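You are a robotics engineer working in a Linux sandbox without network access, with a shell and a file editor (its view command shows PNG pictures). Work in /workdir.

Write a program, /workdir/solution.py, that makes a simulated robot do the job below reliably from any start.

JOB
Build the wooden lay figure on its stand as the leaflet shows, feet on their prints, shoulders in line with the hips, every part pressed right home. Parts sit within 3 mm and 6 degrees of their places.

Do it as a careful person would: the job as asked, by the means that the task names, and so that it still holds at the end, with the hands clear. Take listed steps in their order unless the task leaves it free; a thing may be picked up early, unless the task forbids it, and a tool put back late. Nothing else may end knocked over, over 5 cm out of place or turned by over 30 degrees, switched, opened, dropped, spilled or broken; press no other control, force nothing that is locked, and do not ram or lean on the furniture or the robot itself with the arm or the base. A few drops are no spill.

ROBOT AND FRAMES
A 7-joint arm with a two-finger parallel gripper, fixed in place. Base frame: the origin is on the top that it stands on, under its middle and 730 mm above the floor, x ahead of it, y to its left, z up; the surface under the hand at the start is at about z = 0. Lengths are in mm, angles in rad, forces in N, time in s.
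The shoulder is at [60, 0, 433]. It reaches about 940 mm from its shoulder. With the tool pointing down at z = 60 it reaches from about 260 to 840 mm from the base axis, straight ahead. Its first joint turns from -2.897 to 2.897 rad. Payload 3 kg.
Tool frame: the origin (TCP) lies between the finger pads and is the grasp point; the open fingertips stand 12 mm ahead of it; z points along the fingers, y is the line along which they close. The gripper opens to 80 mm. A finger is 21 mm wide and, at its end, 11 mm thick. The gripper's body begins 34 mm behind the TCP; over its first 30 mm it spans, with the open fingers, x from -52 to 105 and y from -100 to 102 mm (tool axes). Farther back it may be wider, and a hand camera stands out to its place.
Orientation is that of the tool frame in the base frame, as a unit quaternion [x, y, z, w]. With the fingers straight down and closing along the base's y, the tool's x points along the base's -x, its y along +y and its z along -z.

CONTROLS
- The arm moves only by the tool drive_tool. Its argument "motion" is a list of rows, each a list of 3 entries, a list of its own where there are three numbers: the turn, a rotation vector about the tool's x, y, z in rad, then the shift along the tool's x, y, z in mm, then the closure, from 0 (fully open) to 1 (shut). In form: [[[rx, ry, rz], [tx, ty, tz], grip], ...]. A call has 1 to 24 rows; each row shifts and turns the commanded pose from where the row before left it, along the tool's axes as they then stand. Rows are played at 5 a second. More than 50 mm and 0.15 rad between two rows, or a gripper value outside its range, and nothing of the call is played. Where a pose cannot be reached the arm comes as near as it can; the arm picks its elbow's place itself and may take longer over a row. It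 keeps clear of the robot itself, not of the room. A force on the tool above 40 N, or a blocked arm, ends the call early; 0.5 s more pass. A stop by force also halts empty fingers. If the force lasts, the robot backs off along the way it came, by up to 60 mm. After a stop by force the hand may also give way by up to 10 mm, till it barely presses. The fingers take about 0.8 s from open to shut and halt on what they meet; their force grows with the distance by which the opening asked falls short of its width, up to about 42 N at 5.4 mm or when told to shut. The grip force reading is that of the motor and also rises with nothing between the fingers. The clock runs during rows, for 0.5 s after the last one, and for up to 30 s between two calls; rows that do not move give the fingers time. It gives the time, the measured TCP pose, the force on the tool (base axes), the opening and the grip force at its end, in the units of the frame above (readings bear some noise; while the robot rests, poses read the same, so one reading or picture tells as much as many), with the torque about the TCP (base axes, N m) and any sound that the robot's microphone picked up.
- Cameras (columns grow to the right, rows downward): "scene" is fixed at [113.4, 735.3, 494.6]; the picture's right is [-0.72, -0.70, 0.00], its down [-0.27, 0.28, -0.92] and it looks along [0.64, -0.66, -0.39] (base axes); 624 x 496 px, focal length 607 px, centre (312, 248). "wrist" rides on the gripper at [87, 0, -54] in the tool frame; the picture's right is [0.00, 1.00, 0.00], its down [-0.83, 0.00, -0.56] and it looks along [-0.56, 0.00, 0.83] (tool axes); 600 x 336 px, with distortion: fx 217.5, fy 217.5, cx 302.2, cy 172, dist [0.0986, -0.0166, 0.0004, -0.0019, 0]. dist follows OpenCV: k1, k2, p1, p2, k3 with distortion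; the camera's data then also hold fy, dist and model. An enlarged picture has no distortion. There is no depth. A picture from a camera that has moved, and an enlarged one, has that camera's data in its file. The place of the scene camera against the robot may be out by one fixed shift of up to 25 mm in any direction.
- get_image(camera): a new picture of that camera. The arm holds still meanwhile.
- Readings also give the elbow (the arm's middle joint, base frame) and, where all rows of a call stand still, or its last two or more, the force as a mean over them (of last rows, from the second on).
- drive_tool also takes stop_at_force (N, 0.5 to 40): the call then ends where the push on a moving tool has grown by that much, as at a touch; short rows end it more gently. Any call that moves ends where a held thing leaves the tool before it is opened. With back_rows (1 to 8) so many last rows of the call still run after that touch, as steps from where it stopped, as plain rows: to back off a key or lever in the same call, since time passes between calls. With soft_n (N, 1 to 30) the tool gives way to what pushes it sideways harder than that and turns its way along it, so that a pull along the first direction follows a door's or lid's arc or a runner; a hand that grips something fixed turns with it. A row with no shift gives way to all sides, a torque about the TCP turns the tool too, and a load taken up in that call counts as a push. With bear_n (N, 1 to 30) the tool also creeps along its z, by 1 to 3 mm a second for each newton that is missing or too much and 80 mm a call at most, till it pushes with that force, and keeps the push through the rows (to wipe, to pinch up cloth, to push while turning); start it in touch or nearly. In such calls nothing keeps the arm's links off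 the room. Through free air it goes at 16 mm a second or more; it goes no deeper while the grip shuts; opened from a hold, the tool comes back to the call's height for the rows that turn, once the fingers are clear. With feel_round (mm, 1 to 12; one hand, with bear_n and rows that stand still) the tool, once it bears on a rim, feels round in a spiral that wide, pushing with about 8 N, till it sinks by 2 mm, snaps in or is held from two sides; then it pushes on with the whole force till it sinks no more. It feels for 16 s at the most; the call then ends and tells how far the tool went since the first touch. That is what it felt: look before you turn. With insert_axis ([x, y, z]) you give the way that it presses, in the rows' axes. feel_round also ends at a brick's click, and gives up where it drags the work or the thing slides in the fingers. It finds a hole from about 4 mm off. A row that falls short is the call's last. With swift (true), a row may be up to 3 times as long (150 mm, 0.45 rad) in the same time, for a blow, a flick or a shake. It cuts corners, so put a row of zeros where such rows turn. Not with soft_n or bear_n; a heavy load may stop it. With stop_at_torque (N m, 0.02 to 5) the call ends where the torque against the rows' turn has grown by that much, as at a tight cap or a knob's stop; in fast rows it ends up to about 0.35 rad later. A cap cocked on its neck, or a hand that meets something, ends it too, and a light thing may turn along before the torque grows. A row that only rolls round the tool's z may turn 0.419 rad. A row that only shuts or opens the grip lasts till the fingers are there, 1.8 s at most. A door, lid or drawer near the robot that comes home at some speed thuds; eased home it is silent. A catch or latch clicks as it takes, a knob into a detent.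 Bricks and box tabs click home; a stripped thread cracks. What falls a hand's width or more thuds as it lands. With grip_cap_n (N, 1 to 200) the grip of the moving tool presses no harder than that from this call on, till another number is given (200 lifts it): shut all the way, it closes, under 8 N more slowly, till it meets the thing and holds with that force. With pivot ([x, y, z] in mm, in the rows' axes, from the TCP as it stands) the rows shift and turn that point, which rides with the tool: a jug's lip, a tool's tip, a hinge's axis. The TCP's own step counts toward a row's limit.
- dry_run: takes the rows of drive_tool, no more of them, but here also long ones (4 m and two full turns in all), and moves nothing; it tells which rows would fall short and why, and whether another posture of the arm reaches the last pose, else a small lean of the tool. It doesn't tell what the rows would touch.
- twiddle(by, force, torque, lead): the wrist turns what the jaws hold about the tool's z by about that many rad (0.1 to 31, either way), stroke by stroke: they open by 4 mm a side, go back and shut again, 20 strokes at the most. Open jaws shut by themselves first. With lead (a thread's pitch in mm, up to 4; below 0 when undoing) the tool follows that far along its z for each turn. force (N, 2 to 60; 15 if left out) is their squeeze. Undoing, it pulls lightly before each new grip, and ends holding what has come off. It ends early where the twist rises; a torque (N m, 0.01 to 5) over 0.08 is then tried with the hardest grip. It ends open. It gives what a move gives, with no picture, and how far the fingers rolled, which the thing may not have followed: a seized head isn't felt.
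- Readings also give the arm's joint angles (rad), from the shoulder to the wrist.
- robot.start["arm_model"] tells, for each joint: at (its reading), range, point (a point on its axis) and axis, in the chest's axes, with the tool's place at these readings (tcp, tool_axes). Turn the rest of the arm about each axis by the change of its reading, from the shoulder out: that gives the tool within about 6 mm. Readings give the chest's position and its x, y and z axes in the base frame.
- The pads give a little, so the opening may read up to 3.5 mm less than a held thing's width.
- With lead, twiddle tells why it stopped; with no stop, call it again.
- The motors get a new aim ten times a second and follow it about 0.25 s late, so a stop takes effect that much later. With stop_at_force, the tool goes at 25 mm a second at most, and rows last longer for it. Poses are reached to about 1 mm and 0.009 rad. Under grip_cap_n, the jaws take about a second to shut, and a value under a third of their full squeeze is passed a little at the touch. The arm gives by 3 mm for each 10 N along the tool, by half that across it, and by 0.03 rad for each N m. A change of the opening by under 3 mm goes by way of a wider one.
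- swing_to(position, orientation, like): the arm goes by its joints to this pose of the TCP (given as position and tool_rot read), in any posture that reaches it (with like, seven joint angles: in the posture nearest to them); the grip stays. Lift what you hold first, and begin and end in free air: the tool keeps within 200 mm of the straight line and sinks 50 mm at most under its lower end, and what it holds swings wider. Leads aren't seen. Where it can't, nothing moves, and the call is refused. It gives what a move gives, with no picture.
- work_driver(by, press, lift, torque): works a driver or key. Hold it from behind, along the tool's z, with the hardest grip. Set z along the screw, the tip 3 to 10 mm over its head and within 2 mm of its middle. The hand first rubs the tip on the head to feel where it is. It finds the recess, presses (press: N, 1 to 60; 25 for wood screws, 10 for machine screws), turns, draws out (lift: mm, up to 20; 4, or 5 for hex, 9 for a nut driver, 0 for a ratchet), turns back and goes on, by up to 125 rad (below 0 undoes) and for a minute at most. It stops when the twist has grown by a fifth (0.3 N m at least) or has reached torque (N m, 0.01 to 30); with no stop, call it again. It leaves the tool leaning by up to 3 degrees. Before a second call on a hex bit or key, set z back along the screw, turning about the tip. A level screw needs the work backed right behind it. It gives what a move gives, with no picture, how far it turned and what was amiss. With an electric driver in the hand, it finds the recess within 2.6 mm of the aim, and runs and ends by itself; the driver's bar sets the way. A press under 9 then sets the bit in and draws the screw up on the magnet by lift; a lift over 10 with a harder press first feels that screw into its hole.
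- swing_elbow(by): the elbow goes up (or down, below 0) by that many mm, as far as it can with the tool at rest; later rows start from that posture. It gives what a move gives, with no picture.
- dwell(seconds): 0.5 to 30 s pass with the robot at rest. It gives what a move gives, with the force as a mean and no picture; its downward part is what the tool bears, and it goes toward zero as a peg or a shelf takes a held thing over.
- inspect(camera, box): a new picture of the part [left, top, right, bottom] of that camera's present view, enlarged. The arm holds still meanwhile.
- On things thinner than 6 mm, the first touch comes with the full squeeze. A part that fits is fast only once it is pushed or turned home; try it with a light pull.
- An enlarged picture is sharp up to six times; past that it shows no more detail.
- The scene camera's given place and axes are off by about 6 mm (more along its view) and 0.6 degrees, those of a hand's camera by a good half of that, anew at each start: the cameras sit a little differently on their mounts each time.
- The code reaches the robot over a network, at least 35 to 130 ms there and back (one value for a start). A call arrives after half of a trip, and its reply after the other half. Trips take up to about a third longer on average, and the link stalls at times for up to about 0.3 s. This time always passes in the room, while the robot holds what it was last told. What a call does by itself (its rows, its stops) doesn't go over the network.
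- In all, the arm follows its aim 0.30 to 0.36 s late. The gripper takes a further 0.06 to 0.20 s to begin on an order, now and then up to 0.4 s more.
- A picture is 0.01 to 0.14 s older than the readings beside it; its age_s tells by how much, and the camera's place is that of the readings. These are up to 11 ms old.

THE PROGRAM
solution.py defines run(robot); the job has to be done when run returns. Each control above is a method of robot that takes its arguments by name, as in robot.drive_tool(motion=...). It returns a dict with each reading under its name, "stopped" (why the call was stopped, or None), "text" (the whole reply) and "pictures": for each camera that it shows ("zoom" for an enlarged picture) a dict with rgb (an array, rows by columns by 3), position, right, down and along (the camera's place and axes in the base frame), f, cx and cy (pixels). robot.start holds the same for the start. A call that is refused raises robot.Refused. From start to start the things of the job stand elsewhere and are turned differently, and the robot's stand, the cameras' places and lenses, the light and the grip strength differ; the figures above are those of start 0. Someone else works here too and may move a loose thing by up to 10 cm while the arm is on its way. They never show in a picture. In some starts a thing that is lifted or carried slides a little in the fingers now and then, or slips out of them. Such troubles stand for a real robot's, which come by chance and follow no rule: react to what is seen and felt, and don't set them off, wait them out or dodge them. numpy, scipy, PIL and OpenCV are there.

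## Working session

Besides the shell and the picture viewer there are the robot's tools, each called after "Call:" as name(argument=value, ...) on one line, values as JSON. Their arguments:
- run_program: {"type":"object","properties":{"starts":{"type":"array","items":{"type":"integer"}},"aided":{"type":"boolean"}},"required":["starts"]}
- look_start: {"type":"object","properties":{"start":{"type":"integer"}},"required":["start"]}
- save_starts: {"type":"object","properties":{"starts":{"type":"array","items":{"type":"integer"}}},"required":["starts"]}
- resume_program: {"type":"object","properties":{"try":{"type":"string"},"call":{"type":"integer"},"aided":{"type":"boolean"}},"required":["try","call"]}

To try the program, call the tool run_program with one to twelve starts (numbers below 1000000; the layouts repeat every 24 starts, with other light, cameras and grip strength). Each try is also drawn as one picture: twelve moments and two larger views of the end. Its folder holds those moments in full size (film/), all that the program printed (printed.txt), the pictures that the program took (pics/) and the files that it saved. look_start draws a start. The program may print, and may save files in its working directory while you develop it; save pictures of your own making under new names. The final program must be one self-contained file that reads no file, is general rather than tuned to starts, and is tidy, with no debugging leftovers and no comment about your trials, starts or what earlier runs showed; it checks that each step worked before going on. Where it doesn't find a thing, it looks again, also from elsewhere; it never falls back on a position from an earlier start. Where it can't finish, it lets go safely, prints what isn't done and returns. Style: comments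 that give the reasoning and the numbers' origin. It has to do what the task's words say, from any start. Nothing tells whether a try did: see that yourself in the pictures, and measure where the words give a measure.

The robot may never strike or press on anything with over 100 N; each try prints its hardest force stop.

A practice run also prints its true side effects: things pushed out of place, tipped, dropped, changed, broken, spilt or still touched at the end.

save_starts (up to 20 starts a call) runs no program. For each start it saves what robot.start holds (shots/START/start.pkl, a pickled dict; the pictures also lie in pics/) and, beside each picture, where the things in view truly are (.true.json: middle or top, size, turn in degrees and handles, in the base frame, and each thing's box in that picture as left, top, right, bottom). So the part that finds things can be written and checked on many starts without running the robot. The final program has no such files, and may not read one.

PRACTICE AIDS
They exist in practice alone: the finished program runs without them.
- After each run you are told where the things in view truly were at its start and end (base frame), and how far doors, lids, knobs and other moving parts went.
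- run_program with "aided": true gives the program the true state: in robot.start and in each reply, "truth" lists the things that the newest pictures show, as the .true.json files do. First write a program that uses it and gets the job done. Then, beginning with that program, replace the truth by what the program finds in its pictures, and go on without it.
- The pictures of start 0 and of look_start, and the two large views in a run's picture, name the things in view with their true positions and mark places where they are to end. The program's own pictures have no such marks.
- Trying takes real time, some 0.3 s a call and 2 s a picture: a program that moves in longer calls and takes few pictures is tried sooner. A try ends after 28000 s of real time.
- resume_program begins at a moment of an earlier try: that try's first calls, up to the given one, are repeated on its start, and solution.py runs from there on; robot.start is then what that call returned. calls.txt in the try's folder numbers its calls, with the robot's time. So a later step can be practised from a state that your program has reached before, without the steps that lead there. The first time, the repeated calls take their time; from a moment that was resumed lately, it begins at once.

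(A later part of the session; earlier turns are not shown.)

```bash
cd /workdir; cat src/g_parts.py
```

```text
# ---------------------------------------------------------------------------
# Finding the loose parts: which pixels show wood, what volume fits those
# pixels in all the views, and which part in which pose fits that volume.
# ---------------------------------------------------------------------------
class Part(Body):
    """A piece of the figure. `sure` says whether its kind and pose are beyond doubt."""

    def __init__(self, kind, where, doubt=FIXED, pinch=None):
        """The doubt is in the base's axes about its middle or, if it is held, in the tool's about the `pinch`."""
        pivot = apply(where, SHAPES[kind].centre) if pinch is None else pinch
        super().__init__(SHAPES[kind], where, doubt, pinch is not None, inv(where) @ shift(*pivot))
        self.kind, self.sure, self.likely, self.merit = kind, False, False, 0.0

    def middle(self):
        return apply(self.pose, self.shape.centre)

    def twins(self, count=12):
        """Poses in which it looks just the same."""
        spins = circle({"foot": 1, "arm": 1, "pelvis": 2, "chest": 2}.get(self.kind, count))
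        if len(spins) == count:  # a round part: begin with its y level, as fingers would close on it
            spins = spins + np.arctan2(self.pose[2, 1], self.pose[2, 0])
        return self.pose @ turn(np.outer(spins, EZ))

    def like(self, other, within):
        """Whether the other is of its kind and has no point more than `within` mm from its place on this one."""
        corners = np.c_[self.shape.corners, np.ones(len(self.shape.corners))].T
        return self.kind == other.kind and np.linalg.norm((self.twins(36) - other.pose) @ corners, axis=1).max(1).min() < within


def floor_under(points):
    """The level of the mat or the table under points in the bench's frame."""
    return np.where(on_mat(points), MAT_LEVEL, TABLE_LEVEL)


def table_edges(views, bench):
    """The table's low and high corner in the bench's frame: beyond its edges the colour changes."""
    table, images = np.array([MAT_LOW - 400.0, MAT_HIGH + 400.0]), [warmth(view) for view in views]
    beyond = np.arange(14, 300, 3)
    for side, axis in ((1, 0), (1, 1), (0, 0)):  # the fourth edge is hidden by the leaflet
        edge = (MAT_LOW, MAT_HIGH)[side][axis] + (2 * side - 1) * beyond
        lines = grid(edge, np.linspace(MAT_LOW[1 - axis], MAT_HIGH[1 - axis], 40), [TABLE_LEVEL])
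        lines = apply(bench, lines[:, [axis, 1 - axis, 2]]).reshape(len(beyond), -1, 3)
        colours = np.concatenate([sample(view, image, lines) for view, image in zip(views, images)], 1)
        rise = colours - colours[0]
        changed = (rise > 0.12).sum(1) > 0.6 * np.isfinite(rise).sum(1) + 5
        if changed.any():
            table[side, axis] = edge[np.argmax(changed)]
    return table


def evidence(view, bench, table, fixtures):
    """For each pixel: up to 1 if it shows loose wood, down to -1 if it shows none, 0 if there is no telling."""
    pixels = np.dstack(np.meshgrid(*map(np.arange, view.size)))
    high, low = (apply(inv(bench), view.on_level(pixels, bench[2, 3] + z)) for z in (MAT_LEVEL, TABLE_LEVEL))
    covered, misleading = np.zeros((2, *pixels.shape[:2]), np.uint8)
    for shape, where in hand_blockers(view) + [(b.shape, b.place_in(view)) for b in fixtures]:
        if shape is not LEAFLET:
            view.draw(shape, where, mask=covered)
        if shape is not RACK:
            view.draw(shape, where, mask=misleading)
    covered, misleading = (cv2.dilate(mask, np.ones((5, 5))) > 0 for mask in (covered, misleading))
    desk = ((low[..., :2] > table[0] + 5) & (low[..., :2] < table[1] - 5)).all(-1) & ~misleading
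    image, light = warmth(view), view.smooth[..., 1]
    mat, bare = on_mat(high, -5) & ~covered, desk & ~on_mat(high, 12) & ~covered
    if (mat | bare).sum() < 3000:
        return np.zeros(image.shape, np.float32)
    plain = np.percentile(image[bare], 30) if bare.sum() > 1500 else np.percentile(image[mat], 30) + 0.38
    # Shade warms the table a little and glare cools it, so its warmth is taken at each brightness.
    levels = np.arange(0, 256, 10)
    curve = [image[bare & (abs(light - level) < 6)] for level in levels]
    curve = [min(np.percentile(c, 40), plain + 0.12 * (1 - level / 255)) if len(c) > 100 else plain
             for c, level in zip(curve, levels)]
    lead = np.interp(light, [110, 255], [0.38, 0.1])  # wood is that much warmer than an equally bright table
    wood = (image - np.interp(light, levels, curve) - 0.45 * lead) / (0.25 * lead)
    if mat.sum() > 1500:  # on the dark mat, brightness gives away even the wood that glare has bleached
        dark, cool = np.percentile(light[mat], 50), np.percentile(image[mat], 40)
        wood = np.where(mat, np.maximum((image - cool - 0.5) / 0.15, (light - 0.5 * dark - 115) / 25), wood)
    wood = cv2.morphologyEx(np.clip(wood, -1, 1).astype(np.float32), cv2.MORPH_CLOSE, np.ones((5, 5)))  # pins, slots
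    return np.where(wood > 0, wood * desk, wood * ~covered * np.where(light > 240, 0.4, 1)).astype(np.float32)


class Hull:
    """A grid in the bench's frame: near 1 where all the views see wood, near -1 where some see none."""

    CELL = 2.5

    def __init__(self, views, maps, bench, low, high):
        self.origin = np.array(low, float)
        count = ((np.array(high) - low) / self.CELL).astype(int) + 1
        sums = np.zeros((*count[::-1], 2), np.float32)
        for view, wood in zip(views, maps):
            both = np.dstack([np.maximum(wood, 0), np.maximum(-wood, 0)])
            lens = np.array([[view.f, 0, view.middle[0]], [0, view.f, view.middle[1]], [0, 0, 1]])
            for k in range(count[2]):
                level = inv(view.eye) @ bench @ shift(*self.origin + k * self.CELL * EZ)
                sums[k] += cv2.warpPerspective(both, lens @ (level[:3, [0, 1, 3]] * [self.CELL, self.CELL, 1]),
                                               count[:2].tolist(), flags=cv2.INTER_LINEAR | cv2.WARP_INVERSE_MAP)
        yes, no = sums.T
        # Two views must agree on wood, and one clear sight through a cell outweighs two of wood.
        self.values = np.full(count, -1, np.float32)
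        self.values[1:-1, 1:-1, 1:-1] = ((yes - 2.5 * no - 1.2) / (yes + 2.5 * no + 1.2))[1:-1, 1:-1, 1:-1]

    def at(self, points):
        cells = np.moveaxis(np.round((points - self.origin) / self.CELL).astype(int), -1, 0)
        return self.values.ravel()[np.ravel_multi_index(cells, self.values.shape, mode="clip")]

    @staticmethod
    def matters(blob):
        """A lump of over 0.8 cm3 (the neck has 2.3) that doesn't float."""
        return len(blob) * Hull.CELL ** 3 > 800 and blob[:, 2].min() < MAT_LEVEL + 20

    def blobs(self):
        """The points of each lump, the largest first."""
        labels = ndimage.label(self.values > 0.1)[0]
        points, mine = np.argwhere(labels) * self.CELL + self.origin, labels[labels > 0]
        return sorted(filter(self.matters, (points[mine == k] for k in np.unique(mine))), key=len, reverse=True)

    def search(self, shape, lie, blob, chance):
        """The pose, at rest and about as `lie` has it, in which the shape fills the most of the blob: (mm3, pose).

        Each round keeps the best of a few hundred poses and scatters new ones round them.
        """
        core, middle, count = shape.core, shape.core.mean(0), 300
        spins = turn(np.outer(chance.uniform(0, 2 * np.pi, count), EZ))
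        rots = (spins @ turn(chance.normal(0, 0.25, (count, 3)) * (chance.random((count, 1)) < 0.5)) @ lie)[:, :3, :3]
        places = blob[chance.integers(len(blob), size=count)]
        places[::2] = blob.mean(0) + chance.normal(0, 2, (count // 2, 3))
        for scatter in np.geomspace(1, 0.15, 9):
            low = (shape.corners - middle) @ rots.swapaxes(1, 2) + places[:, None]
            places[:, 2] += (floor_under(low) - low[..., 2]).max(1)
            filled = self.at((core - middle) @ rots.swapaxes(1, 2) + places[:, None]).mean(1)
            best = np.argsort(-filled)[:15]
            found = filled[best[0]] * shape.volume, pose(rots[best[0]], places[best[0]]) @ shift(*-middle)
            noise = scatter * chance.normal(size=(count, 6)) * (np.arange(count) >= len(best))[:, None]
            parents = np.resize(best, count)
            rots, places = turn(0.25 * noise[:, 3:])[:, :3, :3] @ rots[parents], places[parents] + 4 * noise[:, :3]
        return found


def lies(kind):
    """The ways in which a part can come to rest."""
    on_back, on_side = turn(np.pi / 2 * EX), turn(np.pi / 2 * EY)
    if kind == "arm":
        return [on_back, inv(on_back), turn(2 * EY), turn(-2 * EY)]
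    return [np.eye(4), on_back] + {"foot": [on_side, inv(on_side)], "pelvis": [on_side], "chest": [on_side]}.get(kind, [])


class Finder:
    """Explains the wood in a set of views, part by part."""

    def __init__(self, views, bench, table, fixtures, chance):
        self.views, self.bench, self.known, self.chance = views, bench, list(fixtures), chance
        self.maps = [evidence(view, bench, table, fixtures) for view in views]

    def explain(self, part):
        self.known.append(part)
        for view, wood in zip(self.views, self.maps):
            wood[(cv2.dilate(view.draw(part.shape, part.pose), np.ones((3, 3))) > 0) & (wood > 0)] = 0

    def rate(self, kind, where):
        """The part, fitted from a first guess. Its merit grows with the wooden pixels that it accounts for."""
        part = Part(kind, where, (3, 3, 3, 0.15, 0.15, 0.15))
        fit([part], nearest_views(self.views, part.middle(), 6), (4, 2.5, 1.5), self.known)
        inside = np.concatenate([wood[view.draw(part.shape, part.pose, (LIGHT, DARK)) > 0] * view.grain(part.middle())
                                 for view, wood in zip(self.views, self.maps)])
        part.merit = inside.sum() * part.support
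        part.likely = part.support > 0.42 and inside.sum() > 0.25 * abs(inside).sum() + 30
        return part

    def readings(self, hull, blob, kinds):
        """The parts and poses that the blob may be, the best first."""
        guesses = [(*hull.search(SHAPES[kind], lie, blob, self.chance), kind) for kind in kinds for lie in lies(kind)
                   if SHAPES[kind].volume < 3.5 * len(blob) * hull.CELL ** 3]
        guesses.sort(key=lambda guess: -guess[0])
        tried = []
        for _, where, kind in guesses[:6]:
            # A hull hardly tells a part's two ends apart, so it is also tried turned round.
            middle = shift(*apply(where, SHAPES[kind].core.mean(0)))
            flips = [HALF_TURN] if kind == "foot" or kind != "arm" and where[2, 2] < 0.7 else []
            for flip in [np.eye(4)] + flips:
                start = Part(kind, self.bench @ middle @ flip @ inv(middle) @ where)
                if not any(start.like(other, 3) for other in tried):
                    tried.append(start)
        return sorted((self.rate(start.kind, start.pose) for start in tried), key=lambda part: -part.merit)

    def find(self, wanted, expected, low, high):
        """Parts for the list of kinds, as far as they are found, and the points of the lumps left over."""
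        sites, strays = [], []
        for guess in expected:  # these need no search if they are still there
            part = self.rate(guess.kind, guess.pose)
            if part.likely and part.support > 0.5 and part.like(guess, 6):
                sites.append([part])
                self.explain(part)
        blobs = Hull(self.views, self.maps, self.bench, low, high).blobs()
        while blobs:
            blob = blobs.pop(0)
            hull = Hull(self.views, self.maps, self.bench, blob.min(0) - 25, blob.max(0) + 25)
            blob = blob[hull.at(blob) > 0.1]  # what the parts found so far leave of it
            if Hull.matters(blob):
                site = [part for part in self.readings(hull, blob, set(wanted)) if part.likely]
                if site:
                    sites.append(site)
                    self.explain(site[0])
                    blobs.append(blob)
                else:
                    strays.append(apply(self.bench, blob))
        # The kit is known, so each site gets the kind that suits the whole best.
        choices = [[next((part for part in site if part.kind == kind), None) for kind in wanted] for site in sites]
        worth = np.reshape([[part.merit if part else 0 for part in row] for row in choices], (len(sites), len(wanted)))
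        chosen = {i: choices[i][j] for i, j in zip(*linear_sum_assignment(-worth)) if choices[i][j]}
        for i, part in chosen.items():
            rival = max((other.merit for other in sites[i] if not other.like(part, 5)), default=0)
            part.sure = part.support > 0.6 and rival < 0.8 * part.merit
        strays += [apply(site[0].pose, site[0].shape.skin) for i, site in enumerate(sites) if i not in chosen]
        return list(chosen.values()), strays
```

```bash
cd /workdir; cat src/h_world.py
```

```text
# ---------------------------------------------------------------------------
# What stands where, and how to go and look.
# ---------------------------------------------------------------------------
@cache
def figure_shape(built):
    lofts = [(apply(np.frombuffer(place).reshape(4, 4), rings), stuff)
             for kind, place in built for rings, stuff in SHAPES[kind].lofts]
    return Shape(PRINTS.lofts + DISC.lofts + lofts)


class World:
    def __init__(self, robot):
        self.robot, self.chance = robot, np.random.default_rng(0)
        self.bench = self.stand = self.leaflet = self.held = None
        self.table = np.array([MAT_LOW - 400, MAT_HIGH + 40.0])  # in the bench's frame, till its edges are seen
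        self.built = []  # (kind, place on the stand) of the parts that are home
        self.loose, self.strays, self.scene_aligned = None, [], False
        self.shunned = []  # tool poses at which something went wrong

    def fixtures(self):
        """All but the loose parts, as bodies."""
        things = [(DISC, self.stand), (RACK, self.bench), (PLATE, np.eye(4))]
        things += [] if self.leaflet is None else [(LEAFLET, self.leaflet)]
        return [Body(shape, where, FIXED) for shape, where in things] + [
            Part(kind, self.stand @ place) for kind, place in self.built]

    def space(self, without=()):
        # Big things are sampled more coarsely, and get a margin for that.
        margins = {DISC: 1.0, RACK: 1.0, PLATE: 3.0, LEAFLET: 7.0}
        bodies = [b for b in self.fixtures() + (self.loose or []) if b not in without]
        clouds = [(apply(b.pose, b.shape.skin), margins.get(b.shape, 0.0)) for b in bodies]
        clouds += [(apply(self.stand, PRINTS.skin), 0.0), (apply(self.bench, np.r_[MAT_RIM, STUDS.skin]), -1.0)]
        clouds += [(points, 2.0) for points in self.strays]
        if self.leaflet is None:  # it may stand anywhere behind the mat
            wall = apply(LEAFLET_LEAN, grid(np.arange(-500, 501, 12), [0], np.arange(0, 310, 12)))
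            clouds.append((apply(self.bench, wall + [0, MAT_LOW[1] - 5, TABLE_LEVEL]), 7.0))
        if self.loose is None:  # so may the parts, up to the height of the arms on their rack
            lid = grid(np.arange(-420, 421, 14), np.arange(-260, 261, 14), [RACK_TOP[2, 3] + 10])
            clouds.append((apply(self.bench, lid), 7.0))
        # The room is unknown beyond the leaflet's back and the table's far end: keep out of there.
        heights = np.arange(0, 600, 20)
        fence = np.r_[grid(np.arange(-500, 501, 20), [MAT_LOW[1] - 270], heights),
                      grid([MAT_HIGH[0] + 170], np.arange(-420, 301, 20), heights)]
        return Space(self.robot.kinematics, self.bench, clouds + [(apply(self.bench, fence), 10.0)])

    def load(self):
        return None if self.held is None else apply(self.held.pose, self.held.shape.sparse_skin)

    def step_clear(self, space, first=None):
        """Move straight out into the open, unless the hand is there already."""
        robot = self.robot
        if not space.in_the_open(robot.tool, robot.opening, self.load(), slack=4):
            out = space.way_out(robot.tool, robot.q, robot.opening, self.load(), first)
            goal = out[0] if out else shift(*(40 * unit(EZ - robot.tool[:3, 2]))) @ robot.tool
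            if not robot.drive(goal, 10):
                raise Trouble(f"the way out was stopped ({robot.stopped})")

    def travel(self, space, goal, q):
        robot = self.robot
        self.step_clear(space)
        stops = space.route(robot.q, q, robot.opening, self.load())
        if stops is None:
            raise Trouble("there is no clear way for the arm")
        for stop in stops[:-1]:
            robot.swing_joints(stop)
        robot.swing(goal, q)

    def viewpoints(self, space, targets, distance, blockers):
        """Random clear poses that aim the wrist camera at a target: (pose, posture, cost, targets in sight)."""
        robot, count = self.robot, 320
        aims = targets[self.chance.integers(len(targets), size=count)]
        # Far out the tool has to lean outward, and close in toward the base, to be within reach.
        outward = np.cross(unit(aims * [1, 1, 0]), EZ) * np.interp(norm(aims[:, :2]), [200, 400, 700, 900],
                                                                   [-0.4, 0, 0, 0.5])[:, None]
        lean = outward + self.chance.normal(0, [0.25, 0.25, 0], (count, 3))
        tools = turn(lean) @ turn(np.outer(self.chance.uniform(0, 2 * np.pi, count), EZ)) @ DOWN
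        sights = unit(self.chance.uniform([-0.4, -0.45, 1], [0.4, 0.25, 1], (count, 3)))  # above the fingers
        reach = apply(robot.mount, sights * distance * self.chance.uniform(0.9, 1.25, (count, 1)))
        tools[:, :3, 3] = aims - (tools[:, :3, :3] @ reach[..., None])[..., 0]
        postures, strain = robot.kinematics.solve(tools)
        found = []
        for k in np.flatnonzero(np.isfinite(strain) & (space.link_gaps(postures) > ROOMY + 5)):
            if not space.in_the_open(tools[k], robot.opening, self.load(), slack=-3):
                continue
            view = View("wrist", robot.lenses["wrist"], tools[k] @ robot.mount, tools[k], robot.opening)
            seen = view.shows(view.project(targets), 12)
            held = [] if self.held is None else [(self.held.shape, tools[k] @ self.held.pose)]
            seen[seen] = ~hidden(view, targets[seen], hand_blockers(view) + held + blockers)
            found.append((tools[k], postures[k], strain[k] + norm(lean[k]), seen))
        return found

    def look_round(self, targets, distance, count, half=None, without=None, on_table=True, calibrating=False):
        """Pictures of the targets from `count` places, chosen to tell the most about where they are."""
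        robot, space = self.robot, self.space()
        self.step_clear(space)
        blockers = [(b.shape, b.pose) for b in self.fixtures() + (self.loose or []) if b is not without]
        options = []
        for tool, q, cost, seen in self.viewpoints(space, targets, distance, blockers):
            eye = tool @ robot.mount
            rays = targets - eye[:3, 3]
            if on_table:  # against the wooden floor a part hardly shows
                worth = seen * np.where(self.over_table(eye[:3, 3], rays), 1, 0.15)
            else:
                worth = seen * 1.0
            # How the picture of each target moves with the target, and with the camera on its mount.
            across = (np.eye(3) - unit(rays)[:, None] * unit(rays)[..., None]) * (
                worth * distance / norm(rays))[:, None, None]
            if calibrating:
                turning = np.cross(rays[:, None], eye[:3, :3].T).swapaxes(1, 2) / distance
                across = np.concatenate([across, across @ eye[:3, :3], across @ turning], 2)
            options.append((tool, q, cost, across.swapaxes(1, 2) @ across))
        chosen, known = [], 0.02 * np.eye(9 if calibrating else 3)
        for _ in range(min(count, len(options))):
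            visited = [robot.q] + [option[1] for option in chosen]
            gains = [np.linalg.slogdet(known + info)[1].mean() - 0.1 * cost - 0.03 * abs(q - visited).max(1).min()
                     for _, q, cost, info in options]
            chosen.append(options.pop(int(np.argmax(gains))))
            known = known + chosen[-1][3]
        views = []
        while chosen:
            tool, q, _, _ = chosen.pop(int(np.argmin([abs(option[1] - robot.q).sum() for option in chosen])))
            try:
                self.travel(space, tool, q)
            except Trouble:
                if robot.stopped:
                    raise
                continue  # the other pictures will have to do
            views.append(robot.look(None if half is None else targets.mean(0), half))
        if not views:
            raise Trouble("there is no place to look from")
        return views

    def over_table(self, eye, rays):
        """Which rays end on the table."""
        ends = eye + rays * (self.bench[2, 3] + TABLE_LEVEL - eye[2]) / np.minimum(rays[..., 2:], -1e-3)
        local = apply(inv(self.bench), ends)[..., :2]
        return ((local > self.table[0]) & (local < self.table[1])).all(-1)

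    def figure(self, doubt):
        """The stand and what is built on it, as one body."""
        return Body(figure_shape(tuple((kind, place.tobytes()) for kind, place in self.built)), self.stand, doubt)

    def find_stand(self):
        """Look for the stand from where the hand is; failing that, from higher up and facing other ways."""
        robot = self.robot
        for roll in (None, None, -0.8, -2.4, 0.8, -3.3, 1.8):
            if roll is not None:
                robot.swing_joints(np.r_[robot.q[:6], roll])
            middle = spot_stand(robot.look(), robot.tool[:3, 3], 650)
            if middle is not None:
                views = [robot.look(middle, 75)]
                disc = best_fit(DISC, [shift(*middle)], views, (12, 6, 3), FLAT)
                stand = best_fit(PRINTS, [shift(*disc.pose[:3, 3]) @ turn(a * EZ) for a in circle(18)], views,
                                 (4, 2, 1), (2, 2, *FLAT[2:]))
                if stand.support > 0.45:
                    self.bench = self.stand = stand.pose
                    return
            if robot.tool[2, 3] < 400:
                robot.drive(shift(0, 0, 420 - robot.tool[2, 3]) @ robot.tool, 40)
        raise Trouble("the stand is nowhere to be seen")

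    def calibrate_wrist(self):
        """Find the camera's true place on the hand from pictures of the stand's prints."""
        views = self.look_round(self.bench[None, :3, 3] + [0, 0, 10], 205, 6, half=55, calibrating=True)
        stand = Body(Shape(PRINTS.lofts + DISC.lofts), self.bench, (8, 8, 2, 0.003, 0.003, 0.05))
        first = fit([stand], views, (9, 5), cameras={"wrist": (4, 4, 4, 0.01, 0.01, 0.01)})["wrist"]
        stand.shape = PRINTS
        second = fit([stand], views, (3, 1.5, 0.8, 0.5), cameras={"wrist": (3, 3, 3, 0.01, 0.01, 0.01)})["wrist"]
        if stand.support < 0.55:
            raise Trouble("the stand's prints don't fit the pictures")
        self.robot.mount = self.robot.mount @ first @ second
        self.bench = self.stand = levelled(stand.pose)

    def find_leaflet(self):
        wall = apply(LEAFLET_LEAN, grid(np.arange(-320, 321, 80), [0], [50, 220])) + [0, MAT_LOW[1] - 45, TABLE_LEVEL]
        self.leaflet = find_leaflet(self.look_round(apply(self.bench, wall), 380, 3, on_table=False), self.bench)

    def wanted(self):
        """The kinds of the parts that should be lying about."""
        kinds = [kind for kind, places in STEPS for _ in places]
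        for kind in [kind for kind, _ in self.built] + ([self.held.kind] if self.held else []):
            kinds.remove(kind)
        return kinds

    def survey(self):
        """Find all the loose parts: from all round, then from nearby where in doubt."""
        wanted = self.wanted()
        for reach in (45, 160):  # how far beyond the mat to search
            low, high = np.maximum(MAT_LOW - reach, self.table[0]), np.minimum(MAT_HIGH + reach, self.table[1])
            targets = apply(self.bench, grid(*map(np.arange, low, high, (40, 40)), [TABLE_LEVEL + 20]))
            covered = [b.shape.inside(apply(inv(b.pose), targets), 5) for b in self.fixtures()]
            views = self.look_round(targets[~np.any(covered, 0)], 280, 10)
            self.check_bench(views)
            self.table = table_edges(views, self.bench)
            region = np.r_[low - 60, TABLE_LEVEL - 3], np.r_[high + 60, RACK_TOP[2, 3]]
            self.identify(views, wanted, region)
            doubts = [part.middle() for part in self.loose if not part.sure]
            if len(self.loose) < len(wanted):
                doubts += [points.mean(0) for points in self.strays[:4]]
            for point in doubts:
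                views += self.look_round(point[None], 200, 3, half=60)
            if doubts:
                self.identify(views, wanted, region)
            if len(self.loose) == len(wanted):
                return

    def identify(self, views, wanted, region):
        expected = [part for part in self.loose or [] if part.sure and part.kind != "arm"]
        expected += [Part("arm", self.bench @ slot) for slot in RACK_SLOTS if "arm" in wanted]
        finder = Finder(views, self.bench, self.table, self.fixtures(), self.chance)
        self.loose, self.strays = finder.find(wanted, expected, *region)

    def check_bench(self, views):
        """The bench and the stand are loose too: measure them anew, and search for the stand if it has gone."""
        figure = self.figure(FLAT)
        fit([figure], views, (8, 4, 2), self.fixtures()[1:3])
        for view in views:
            middle = spot_stand(view, self.stand[:3, 3], 130) if figure.support < 0.55 else None
            if middle is not None:
                starts = [shift(*middle[:2], self.stand[2, 3]) @ turn(a * EZ) for a in circle(12)]
                figure = best_fit(figure.shape, starts, nearest_views(views, middle, 5), (10, 5, 3, 2), FLAT)
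        if figure.support < 0.55:
            raise Trouble("the stand isn't to be seen with all that was built on it")
        carried = figure.pose @ inv(self.stand) @ self.bench
        bench = best_fit(Shape(MAT.lofts + RACK.lofts, gap=2), [self.bench, carried], views, (10, 5, 2.5), FLAT)
        self.stand = levelled(figure.pose)
        if bench.support > 0.45:
            self.bench = levelled(bench.pose)

    def align_scene(self):
        """Find the scene camera's true place from the things that the wrist camera has measured."""
        robot = self.robot
        views = [robot.look(camera="scene"), robot.look(self.stand[:3, 3], 170, "scene")]
        things = [self.figure(FIXED), Body(MAT, self.bench, FIXED), Body(RACK, self.bench, FIXED)]
        things += [Part(part.kind, part.pose, (0.4, 0.4, 0.4, 1e-5, 1e-5, 1e-5)) for part in self.loose if part.sure]
        slide = slide_onto(views[1], things, 55)  # 25 mm, 6 mm more and 0.6 degrees, the last two taken twice
        for view in views:
            view.eye = shift(*-slide) @ view.eye
        fit(things, views, (9, 6, 4, 2.5, 1.5), cameras={"scene": (25, 25, 25, 0.015, 0.015, 0.015)})
        self.scene_aligned = np.median([thing.support for thing in things if thing.seen > 20] or [0]) > 0.45
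        if self.scene_aligned:
            robot.scene_eye = views[0].eye

    def close_views(self, point, half):
        """Enlarged pictures from where the hand is, and from the side if the scene camera can be trusted."""
        cameras = ["wrist", "scene"] if self.scene_aligned else ["wrist"]
        return [self.robot.look(point, half, camera) for camera in cameras]

    def check_parts(self):
        """Someone may have moved a part: its outline then frames the bare mat."""
        view = self.robot.look()
        wood = evidence(view, self.bench, self.table, self.fixtures())
        for part in self.loose:
            inside = wood[view.draw(part.shape, part.pose, (LIGHT, DARK)) > 0]
            if inside.sum() < -0.4 * len(inside) - 15:
                raise Trouble(f"a {part.kind} is no longer where it was")

    def refit(self, part):
        """A resting part, measured again from close by."""
        seen = Part(part.kind, part.pose, (3, 3, 0.5, 0.03, 0.03, 0.1))
        others = self.fixtures() + [other for other in self.loose if other is not part]
        fit([seen], [self.robot.look(part.middle(), part.shape.radius + 15)], (3, 1.5, 0.8), others)
        if seen.support < 0.4 or not seen.like(part, 3.5):
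            raise Trouble(f"the {part.kind} isn't as it was seen")
        return seen

    def due(self):
        """The kind of part that the leaflet asks for next, and its free places."""
        for kind, homes in STEPS:
            free = [home for home in homes if not any(home is taken for _, taken in self.built)]
            if free:
                return kind, free
        return None, []
```

```bash
cd /workdir; cat src/i_plan.py src/j_job.py
```

```text
# ---------------------------------------------------------------------------
# Choosing a grip with which a part can be both taken and put in its place.
# ---------------------------------------------------------------------------
def holds(kind):
    """Where a part has two opposite faces for the pads: (pose with y along the closing line, width, cost)."""
    if kind == "arm":
        found = [(shift(*SHOULDER) @ turn(a * EZ) @ DOWN, 17.6, 0) for a in circle(2)]
        # Farther from the peg, a slight turn in the fingers moves it more.
        for a, b, share, width, cost in ((SHOULDER, ELBOW, 0.4, 15.2, 0.4), (SHOULDER, ELBOW, 0.6, 14.2, 0.6),
                                         (ELBOW, WRIST, 0.38, 12.9, 1.5)):
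            along = shift(*a + share * (b - a)) @ swing(EZ, b - a)
            found += [(along @ turn(c * EZ), width, cost) for c in circle(12)]
        return found
    # The widest ring near the top (height, width, spin, cost), so that the squeeze has no slope to act on.
    rings = {"foot": [(16.4, 15.1, a, 0) for a in circle(12)], "shin": [(40, 18, 0, 0)], "thigh": [(50, 22.8, 0, 0)],
             "pelvis": [(10, 32.8, 0, 0), (8, 52.2, np.pi / 2, 1)], "waist": [(8.5, 25.8, 0, 0)],
             "chest": [(27, 33.8, 0, 0), (39, 54.5, np.pi / 2, 1)], "neck": [(11, 13.4, 0, 0)],
             "head": [(20, 25.3, 0, 0)]}[kind]
    if kind != "head":  # the pin is a last resort: a short slide and the part is gone
        rings += [(HEIGHT[kind] + 5, 5, a, 1.5) for a in circle(12)[:{"foot": 12, "pelvis": 6, "chest": 6}.get(kind, 1)]]
    return [(shift(0, 0, z) @ turn(a * EZ) @ DOWN, width, cost) for z, width, a, cost in rings]


# Where on the pad the part is touched (x, z, cost): the nearer to its border, the sooner it is lost.
CONTACTS = sorted(((x, z, (x / 7) ** 2 + ((z - GROOVE) / 7) ** 2) for x in (0, -3, 3, -6, 6)
                   for z in (GROOVE, 5, 7, 8.5, 10, 11)), key=lambda contact: contact[2])


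def outward(kind, pose_):
    """The way to leave by: an upright arm moves aside as it rises, so that its hand stays clear."""
    return EZ + pose_[:3, 0] if kind == "arm" and pose_[2, 2] > 0.9 else EZ


class Stop:
    """Where the hand holds a part at rest, with its ways in and out when empty and when laden."""

    def __init__(self, place, tool, lift, opening, empty, laden, cost):
        self.place, self.tool, self.lift, self.opening = place, tool, lift, opening
        self.empty, self.laden, self.cost = empty, laden, cost


class Site:
    """The poses that a part has, or may be given, at one end of a move; each with a cost."""

    def __init__(self, world, part, places, costs=0.0, lift=5.0):
        self.kind, self.shape, self.places, self.lift = part.kind, part.shape, np.array(places), lift
        self.costs, self.shunned = np.broadcast_to(costs, len(places)), np.reshape(world.shunned, (-1, 4, 4))
        self.space, self.kinematics = world.space(without=[part]), world.robot.kinematics

    def leaning(self, grip):
        """The cost of each place with that grip, from the tool's attitude alone: best upright, with level pads."""
        tools = self.places @ grip
        down, askew = -tools[:, 2, 2], abs(tools[:, 2, 1])
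        sane = (down > -0.2) & (askew < 0.55) & (self.space.height(tools[:, :3, 3] - 180 * tools[:, :3, 2]) > 60)
        return np.where(sane, self.costs + 1.2 * (1 - down) + 2 * askew, np.inf)

    def reach(self, grip, width):
        """Postures and costs for each place; inf where the arm can't get or the hand plainly has no room."""
        tools, costs = self.places @ grip, self.leaning(grip)
        for k in np.flatnonzero(costs < np.inf):
            tried = (norm((self.shunned - tools[k])[:, :3, 3]) < 25) & (norm(rotvec(inv(self.shunned) @ tools[k])) < 0.3)
            costs[k] += 2.5 * tried.sum() if self.space.hand_gap(tools[k] @ shift(0, 0, -16), width + 8) > 0 else np.inf
        postures, strains = np.zeros((len(tools), 7)), np.full(len(tools), np.inf)
        far = norm(tools[:, :3, 3] - self.kinematics.points[0]) > 900
        tools[far] = tools[far] @ shift(0, 0, -10)  # at the end of the arm's reach, the fingertips may just do
        near_base = norm((tools[:, :3, 3] - 200 * tools[:, :3, 2] - self.kinematics.points[0])[:, :2]) < 270
        # Close to the base, a rolled forearm puts the wrist beside the tool instead of between it and the column.
        for twists, allowed in (([0], True), ([-2.4, -1.2, 1.2, 2.4], near_base)):
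            left = np.repeat(np.flatnonzero((costs < np.inf) & (strains == np.inf) & allowed), len(twists))
            if len(left):
                q, strain = self.kinematics.solve(tools[left], twist=np.resize(twists, len(left)))
                strain += np.where(self.space.link_gaps(q) > 5, 0.5 * (len(twists) > 1), np.inf)
                order = np.argsort(-strain)  # the best is written last
                postures[left[order]], strains[left[order]] = q[order], strain[order]
        return postures, costs + strains

    def stop(self, grip, width, reach=None, limit=np.inf):
        """The cheapest clear way to hold the part here with that grip, if there is one that costs under `limit`."""
        best, load, (postures, costs) = None, apply(inv(grip), self.shape.sparse_skin), reach or self.reach(grip, width)
        for k in np.argsort(costs):
            tool, lifted = self.places[k] @ grip, shift(0, 0, self.lift) @ self.places[k] @ grip
            if costs[k] >= limit:
                break
            for opening, price in ((min(width + 16, FULLY_OPEN), 0), (width + 8, 0.4)):
                gap = min(self.space.hand_gap(tool, opening), self.space.hand_gap(tool, width))
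                cost = costs[k] + price + 1.5 * max(0, 1 - gap / 8) ** 2
                if gap < TIGHT or cost >= limit:
                    continue
                (q,), (strain,) = self.kinematics.solve(tool, postures[k])
                if strain == np.inf or self.space.hand_gap(lifted, width) < TIGHT:
                    break
                laden = self.space.way_out(lifted, q, width, load, outward(self.kind, self.places[k]))
                empty = laden and self.space.plus(apply(self.places[k], self.shape.skin)).way_out(tool, q, opening)
                if empty:
                    best, limit = Stop(self.places[k], tool, self.lift, opening, empty, laden, cost), cost - 0.1
                    break
        return best


class Move:
    """The cheapest grip for taking a part from one site to another; `cost` is inf if none is under `limit`."""

    TILTS = np.radians([0, *np.outer([12, 24, 35, 45, 57, 70, 90, 105, 120], [1, -1]).ravel()])
    # In a corner the fingers may have to come askew; closing, they turn the light part to suit them.
    SKEWS = [(np.eye(4), 0.0)] + [(turn(np.radians(angle) * axis), 1.5 + angle / 15)
                                  for angle in (14, 28, 42) for axis in (EX, -EX, EZ, -EZ)]

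    def __init__(self, part, source, target, limit):
        self.part, self.cost, self.limit = part, np.inf, limit
        queue, ticket = [], itertools.count()
        for (hold, width, cost), tilt in itertools.product(holds(part.kind), self.TILTS):
            final = hold @ turn(tilt * EY)
            leaving = target.leaning(final).min()
            for skew, price in self.SKEWS if leaving < np.inf else []:
                first = hold @ skew @ turn(tilt * EY)
                # Askew, the part spans more of a pad's 20 mm.
                wide = (width + 20 * np.sqrt(1 - min(skew[1, 1], 1) ** 2)) / skew[1, 1]
                queue.append((cost + price + source.leaning(first).min() + leaving, next(ticket),
                              (first, final, wide, width, cost + price), None))
        # Best first: a grip is looked at more closely only while it may still beat the best one so far.
        heapq.heapify(queue)
        reaches = {}
        while queue and queue[0][0] < self.limit:
            _, _, option, detail = heapq.heappop(queue)
            first, final, wide, width, cost = option
            if detail:
                self.consider(source, target, *option, *detail)
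            elif wide < FULLY_OPEN - 8 and (taking := source.reach(first, wide))[1].min() < np.inf:
                if final.tobytes() not in reaches:
                    reaches[final.tobytes()] = target.reach(final, width)
                leaving = reaches[final.tobytes()]
                for x, z, price in CONTACTS:
                    heapq.heappush(queue, (cost + price + taking[1].min() + leaving[1].min(), next(ticket), option,
                                           (np.array([x, 0, z]), price, taking, leaving)))

    def consider(self, source, target, first, final, wide, width, cost, contact, price, taking, leaving):
        first, final, cost = first @ shift(*-contact), final @ shift(*-contact), cost + price
        # The rest of the part has to stay 0.8 mm clear of the fingers, but for a bulge of 0.5 mm beside the touch.
        if gaps_to_hand(*apply(inv(final), self.part.shape.skin).T, width + 2.6).min() < 0.8:
            return
        take = source.stop(first, wide, taking, self.limit - cost - leaving[1].min())
        leave = take and target.stop(final, width, leaving, self.limit - cost - take.cost)
        if leave:
            self.first, self.final, self.width, self.contact, self.take, self.leave = first, final, width, contact, take, leave
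            self.cost = cost + take.cost + leave.cost
            self.limit = self.cost - 0.25  # a slightly better one isn't worth the search


def source_of(world, part):
    racked = part.kind == "arm" and apply(inv(world.bench), part.pose[:3, 3])[2] > RACK_TOP[2, 3] - 10
    return Site(world, part, part.twins(24), lift=PEG_LENGTH + 5 if racked else 5)


def hover_height(kind):
    """With its bore or peg 4 mm clear of the figure."""
    return (PEG_LENGTH if kind == "arm" else PIN_LENGTH) + 4


def homes_of(world, part, homes):
    places = np.concatenate([Part(part.kind, world.stand @ home).twins(24) for home in homes])
    return Site(world, part, places, lift=hover_height(part.kind))


def parking_for(world, part):
    """Free spots on the mat within easy reach: upright if that can be done, else lying."""
    spots = apply(world.bench, grid(*map(np.arange, MAT_LOW + 45, MAT_HIGH - 40, (15, 15)), [MAT_LEVEL]))
    space = world.space()
    tall = cKDTree(space.columns.T[space.columns[2] > spots[0, 2] + 5, :2])
    room = np.minimum(tall.query(spots[:, :2])[0], 110)
    # The arm is nimblest about 500 mm out, and the hand needs 150 mm from the figure to lean any way.
    worth = room - 0.3 * abs(norm(spots[:, :2]) - 500) - np.maximum(170 - norm(spots - world.stand[:3, 3]), 0)
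    worth[room < part.shape.radius + 8] = -np.inf
    places, costs = [], []
    for rank in range(2):
        spot = spots[np.argmax(worth)]
        worth[norm(spots - spot) < 70] -= 100
        for lie in lies(part.kind)[:2] if part.kind == "arm" else lies(part.kind):
            for twin in Part(part.kind, lie).twins(2)[:1 if lie[2, 2] > 0.9 else 2]:
                resting = shift(*-apply(twin, part.shape.centre) * [1, 1, 0]) @ twin
                resting = shift(0, 0, -apply(resting, part.shape.corners)[:, 2].min()) @ resting
                places += [shift(*spot) @ turn(a * EZ) @ resting for a in circle(8)]
                costs += [0.4 * rank + (0 if lie[2, 2] > 0.9 else 2)] * 8
    return Site(world, part, places, np.array(costs) - min(costs))


# ---------------------------------------------------------------------------
# The job.
# ---------------------------------------------------------------------------
IN_HAND = (3, 0.7, 3, 0.06, 0.15, 0.06)  # the pads centre a part, but it may slide and swivel between them
EASY, HARD, DESPERATE = 4.0, 7.0, 13.0  # limits for a Move's cost
SCENE_SLACK = {"scene": (1.0, 1.0, 1.0, 1e-3, 1e-3, 1e-3)}  # how far the two cameras may disagree
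FIRM = 6.0  # N: twice what latches a joint
MOST_SETBACKS = 25


class Builder:
    def __init__(self, controls):
        self.robot = Robot(controls)
        self.world = World(self.robot)
        self.move = None  # the one by which the held part was taken
        self.calibrated = self.surveyed = self.looked_ahead = False

    def advance(self):
        """Do the next thing that the state of the work calls for."""
        world = self.world
        if world.held and self.robot.opening < 1.5:  # even a pin reads 3 mm
            world.held = None
        if world.held:
            self.deliver()
        elif not self.calibrated:
            world.find_stand()
            world.calibrate_wrist()
            self.calibrated = True
        elif not self.surveyed:
            if world.leaflet is None:
                world.find_leaflet()
            world.survey()
            if not world.scene_aligned:
                world.align_scene()
            self.surveyed = True
        else:
            self.fetch(self.clear_ahead() or self.choose())

    def parking(self, part, limit):
        return Move(part, source_of(self.world, part), parking_for(self.world, part), limit)

    def clear_ahead(self):
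        """A move that brings forward a part which the finished figure would put out of reach, or None."""
        world, later = self.world, copy(self.world)
        if self.looked_ahead or world.due()[0] in ("foot", "shin"):
            return None
        for kind, homes in STEPS:
            parts = [part for part in later.loose if part.kind == kind]
            for part in parts if kind != world.due()[0] else []:
                if Move(part, source_of(later, part), parking_for(later, part), EASY).cost == np.inf:
                    move = self.parking(part, EASY)
                    if move.cost < np.inf:
                        return move
            if parts:
                later.built = later.built + [(kind, home) for home in homes]
                later.loose = [part for part in later.loose if part.kind != kind]
        self.looked_ahead = True
        return None

    def choose(self):
        """The next move toward the leaflet's next step."""
        world = self.world
        kind, homes = world.due()
        parts = [part for part in world.loose if part.kind == kind]
        if not parts:
            raise Trouble(f"no {kind} is to be seen")
        moves = []
        for part in parts:
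            move = Move(part, source_of(world, part), homes_of(world, part, homes), HARD)
            if move.cost > EASY:  # laid down in the open, it may be taken in a better way
                parking = self.parking(part, min(move.cost - 1.5, HARD))
                move = min(move, parking, key=lambda move: move.cost)
            moves.append(move)
        moves = [move for move in moves if move.cost < np.inf]
        if moves:
            return max(moves, key=lambda move: move.cost)  # the harder of a pair gets the choice of places
        move = self.parking(parts[0], DESPERATE)
        if move.cost < np.inf:
            return move
        raise Trouble(f"the {kind} can't be gripped")

    def fetch(self, move):
        world, robot, part, take = self.world, self.robot, move.part, move.take
        space = world.space()
        world.step_clear(space)
        robot.open_to(take.opening)
        world.travel(space, *take.empty)
        world.check_parts()
        robot.feel_to(shift(*25 * unit((take.empty[0] - take.tool)[:3, 3])) @ take.tool, 10)
        tool = world.refit(part).pose @ inv(part.pose) @ take.tool
        robot.feel_to(tool)
        robot.settle(tool, move.contact, 0.7)
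        robot.open_to(0)
        if not max(move.width - 5, 1.5) < robot.opening < take.opening - 6:
            found = robot.opening
            robot.open_to(take.opening)
            world.shunned.append(take.tool)
            raise Trouble(f"the fingers closed to {found} mm on a {part.kind} of {move.width} mm")
        world.loose.remove(part)
        world.held, self.move = Part(part.kind, inv(move.final), IN_HAND, move.contact), move
        robot.feel_to(shift(0, 0, take.lift) @ robot.tool, 3)
        robot.feel_to(take.laden[0], 10)

    def measure(self, at_figure=False):
        """Find how the part sits in the fingers; at the figure, also where that stands as the cameras see it."""
        world, robot, held, pinch = self.world, self.robot, self.world.held, self.move.contact
        views = world.close_views(apply(robot.tool, held.middle()) - 8 * EZ * at_figure,
                                  held.shape.radius + (28 if at_figure else 15))
        others = world.fixtures() + world.loose

        def fitted(start, searches):
            part = Part(held.kind, start, IN_HAND, pinch)
            fit([part], views, searches, others, SCENE_SLACK)
            return part

        part = fitted(held.pose, (3, 1.5, 0.8))
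        if part.support < 0.6:  # it may have slid or swivelled
            nudges = [shift(*pinch + [x, 0, z]) @ turn(a * EY) @ shift(*-pinch)
                      for x, z, a in grid([0, -5, 5], [0, 6], [0, -0.25, 0.25])]
            part = max((fitted(nudge @ held.pose, (4, 2, 0.8)) for nudge in nudges), key=lambda part: part.support)
        if at_figure:
            figure = world.figure((2, 2, 0.5, 0.002, 0.002, 0.01))
            fit([part, figure], views, (4, 2, 1.2, 0.7), world.loose, SCENE_SLACK)
            if figure.support < 0.4:
                raise Trouble("the figure isn't where it was")
            world.stand = levelled(figure.pose)
            self.figure_support = figure.support
        if part.support < 0.4:
            raise Trouble(f"the {held.kind} can't be made out in the fingers")
        world.held = part

    def deliver(self):
        world = self.world
        world.step_clear(world.space())
        self.measure()
        held, (kind, homes) = world.held, world.due()
        stop = held.kind == kind and homes_of(world, held, homes).stop(inv(held.pose), self.move.width, limit=HARD)
        if stop:
            self.mount(stop, min(homes, key=lambda home: norm((world.stand @ home - stop.place)[:3, 3])))
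        else:
            self.set_down(parking_for(world, held).stop(inv(held.pose), self.move.width) or self.move.take)

    def tool_over(self, seat, height):
        """The tool's pose with the held part at that height over a seat on the stand."""
        return self.world.stand @ shift(0, 0, height) @ seat @ inv(self.world.held.pose)

    def hover(self, seat, height):
        """Bring the part over its seat, till pictures of both show it within 0.6 mm: a third of what a pin's point catches."""
        robot = self.robot
        robot.feel_to(self.tool_over(seat, height + 2))
        for _ in range(3):
            self.measure(at_figure=True)
            mouth, goal = self.world.held.pose[:3, 3], self.tool_over(seat, height)
            miss = apply(goal, mouth) - apply(robot.tool, mouth)
            if norm(miss[:2]) < 0.6 and norm(rotvec(inv(goal) @ robot.tool)) < 0.03:
                return
            robot.feel_to(goal, 3)
            robot.settle(goal, mouth)
            if norm(miss[:2]) < 1.5:
                return

    def height_over(self, seat):
        return (inv(self.world.stand @ seat) @ self.robot.tool @ self.world.held.pose)[2, 3]

    def press(self, seat, aside):
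        """Push the part down on its seat; True if it went home.

        A joint snaps as it latches and pops as it comes loose, and may latch again when it is pushed.
        """
        robot, before = self.robot, self.robot.latched
        robot.drive(shift(*aside) @ self.tool_over(seat, -1), 1.2, stop_at_force=5)
        for _ in range(14):
            above = self.height_over(seat)
            loosened = robot.latched < before + (self.world.held.kind not in ("pelvis", "arm"))
            wanted = 4 if above > 7 else 24 if above > 2 else FIRM * (2 if loosened else 1)
            print("      press", round(above, 1), robot.force, robot.latched - before)
            if robot.force[2] > wanted:
                break
            robot.bear(wanted + 1)
        home = robot.latched > before and above < 2.5 or above < 1.5
        robot.bear(1.5)
        return home

    def mount(self, stop, home):
        world, robot, kind = self.world, self.robot, self.world.held.kind
        seat = inv(world.stand) @ stop.place
        world.travel(world.space(), *stop.laden)
        self.measure()
        for aside in np.r_[np.zeros((2, 3)), ring(1.6, 1.6, 0, 5)]:
            self.hover(seat, stop.lift)
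            if self.press(seat, aside):
                break
            robot.drive(self.tool_over(seat, stop.lift), 2)
        else:
            world.shunned.append(stop.tool)
            raise Trouble(f"the {kind} didn't go home")
        world.built.append((kind, home))
        self.let_go(stop)

    def let_go(self, stop):
        self.world.held = None
        self.robot.open_to(stop.opening)
        self.robot.feel_to(shift(*(stop.empty[0] - stop.tool)[:3, 3]) @ self.robot.tool, 8)

    def set_down(self, stop):
        world, robot, kind = self.world, self.robot, self.world.held.kind
        world.travel(world.space(), *stop.laden)
        self.measure()
        tool = stop.place @ inv(world.held.pose)
        robot.feel_to(shift(0, 0, stop.lift) @ tool, 8)
        robot.drive(shift(0, 0, -1) @ tool, 1.5, stop_at_force=TOUCH)
        world.loose.append(Part(kind, stop.place))
        self.let_go(stop)


def run(robot):
    builder, setbacks = Builder(robot), 0
    while builder.world.due()[0] and setbacks < MOST_SETBACKS:
        try:
            builder.advance()
        except Trouble as trouble:
            print(f"Setback: {trouble}.")
            setbacks, builder.surveyed = setbacks + 1, False
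```

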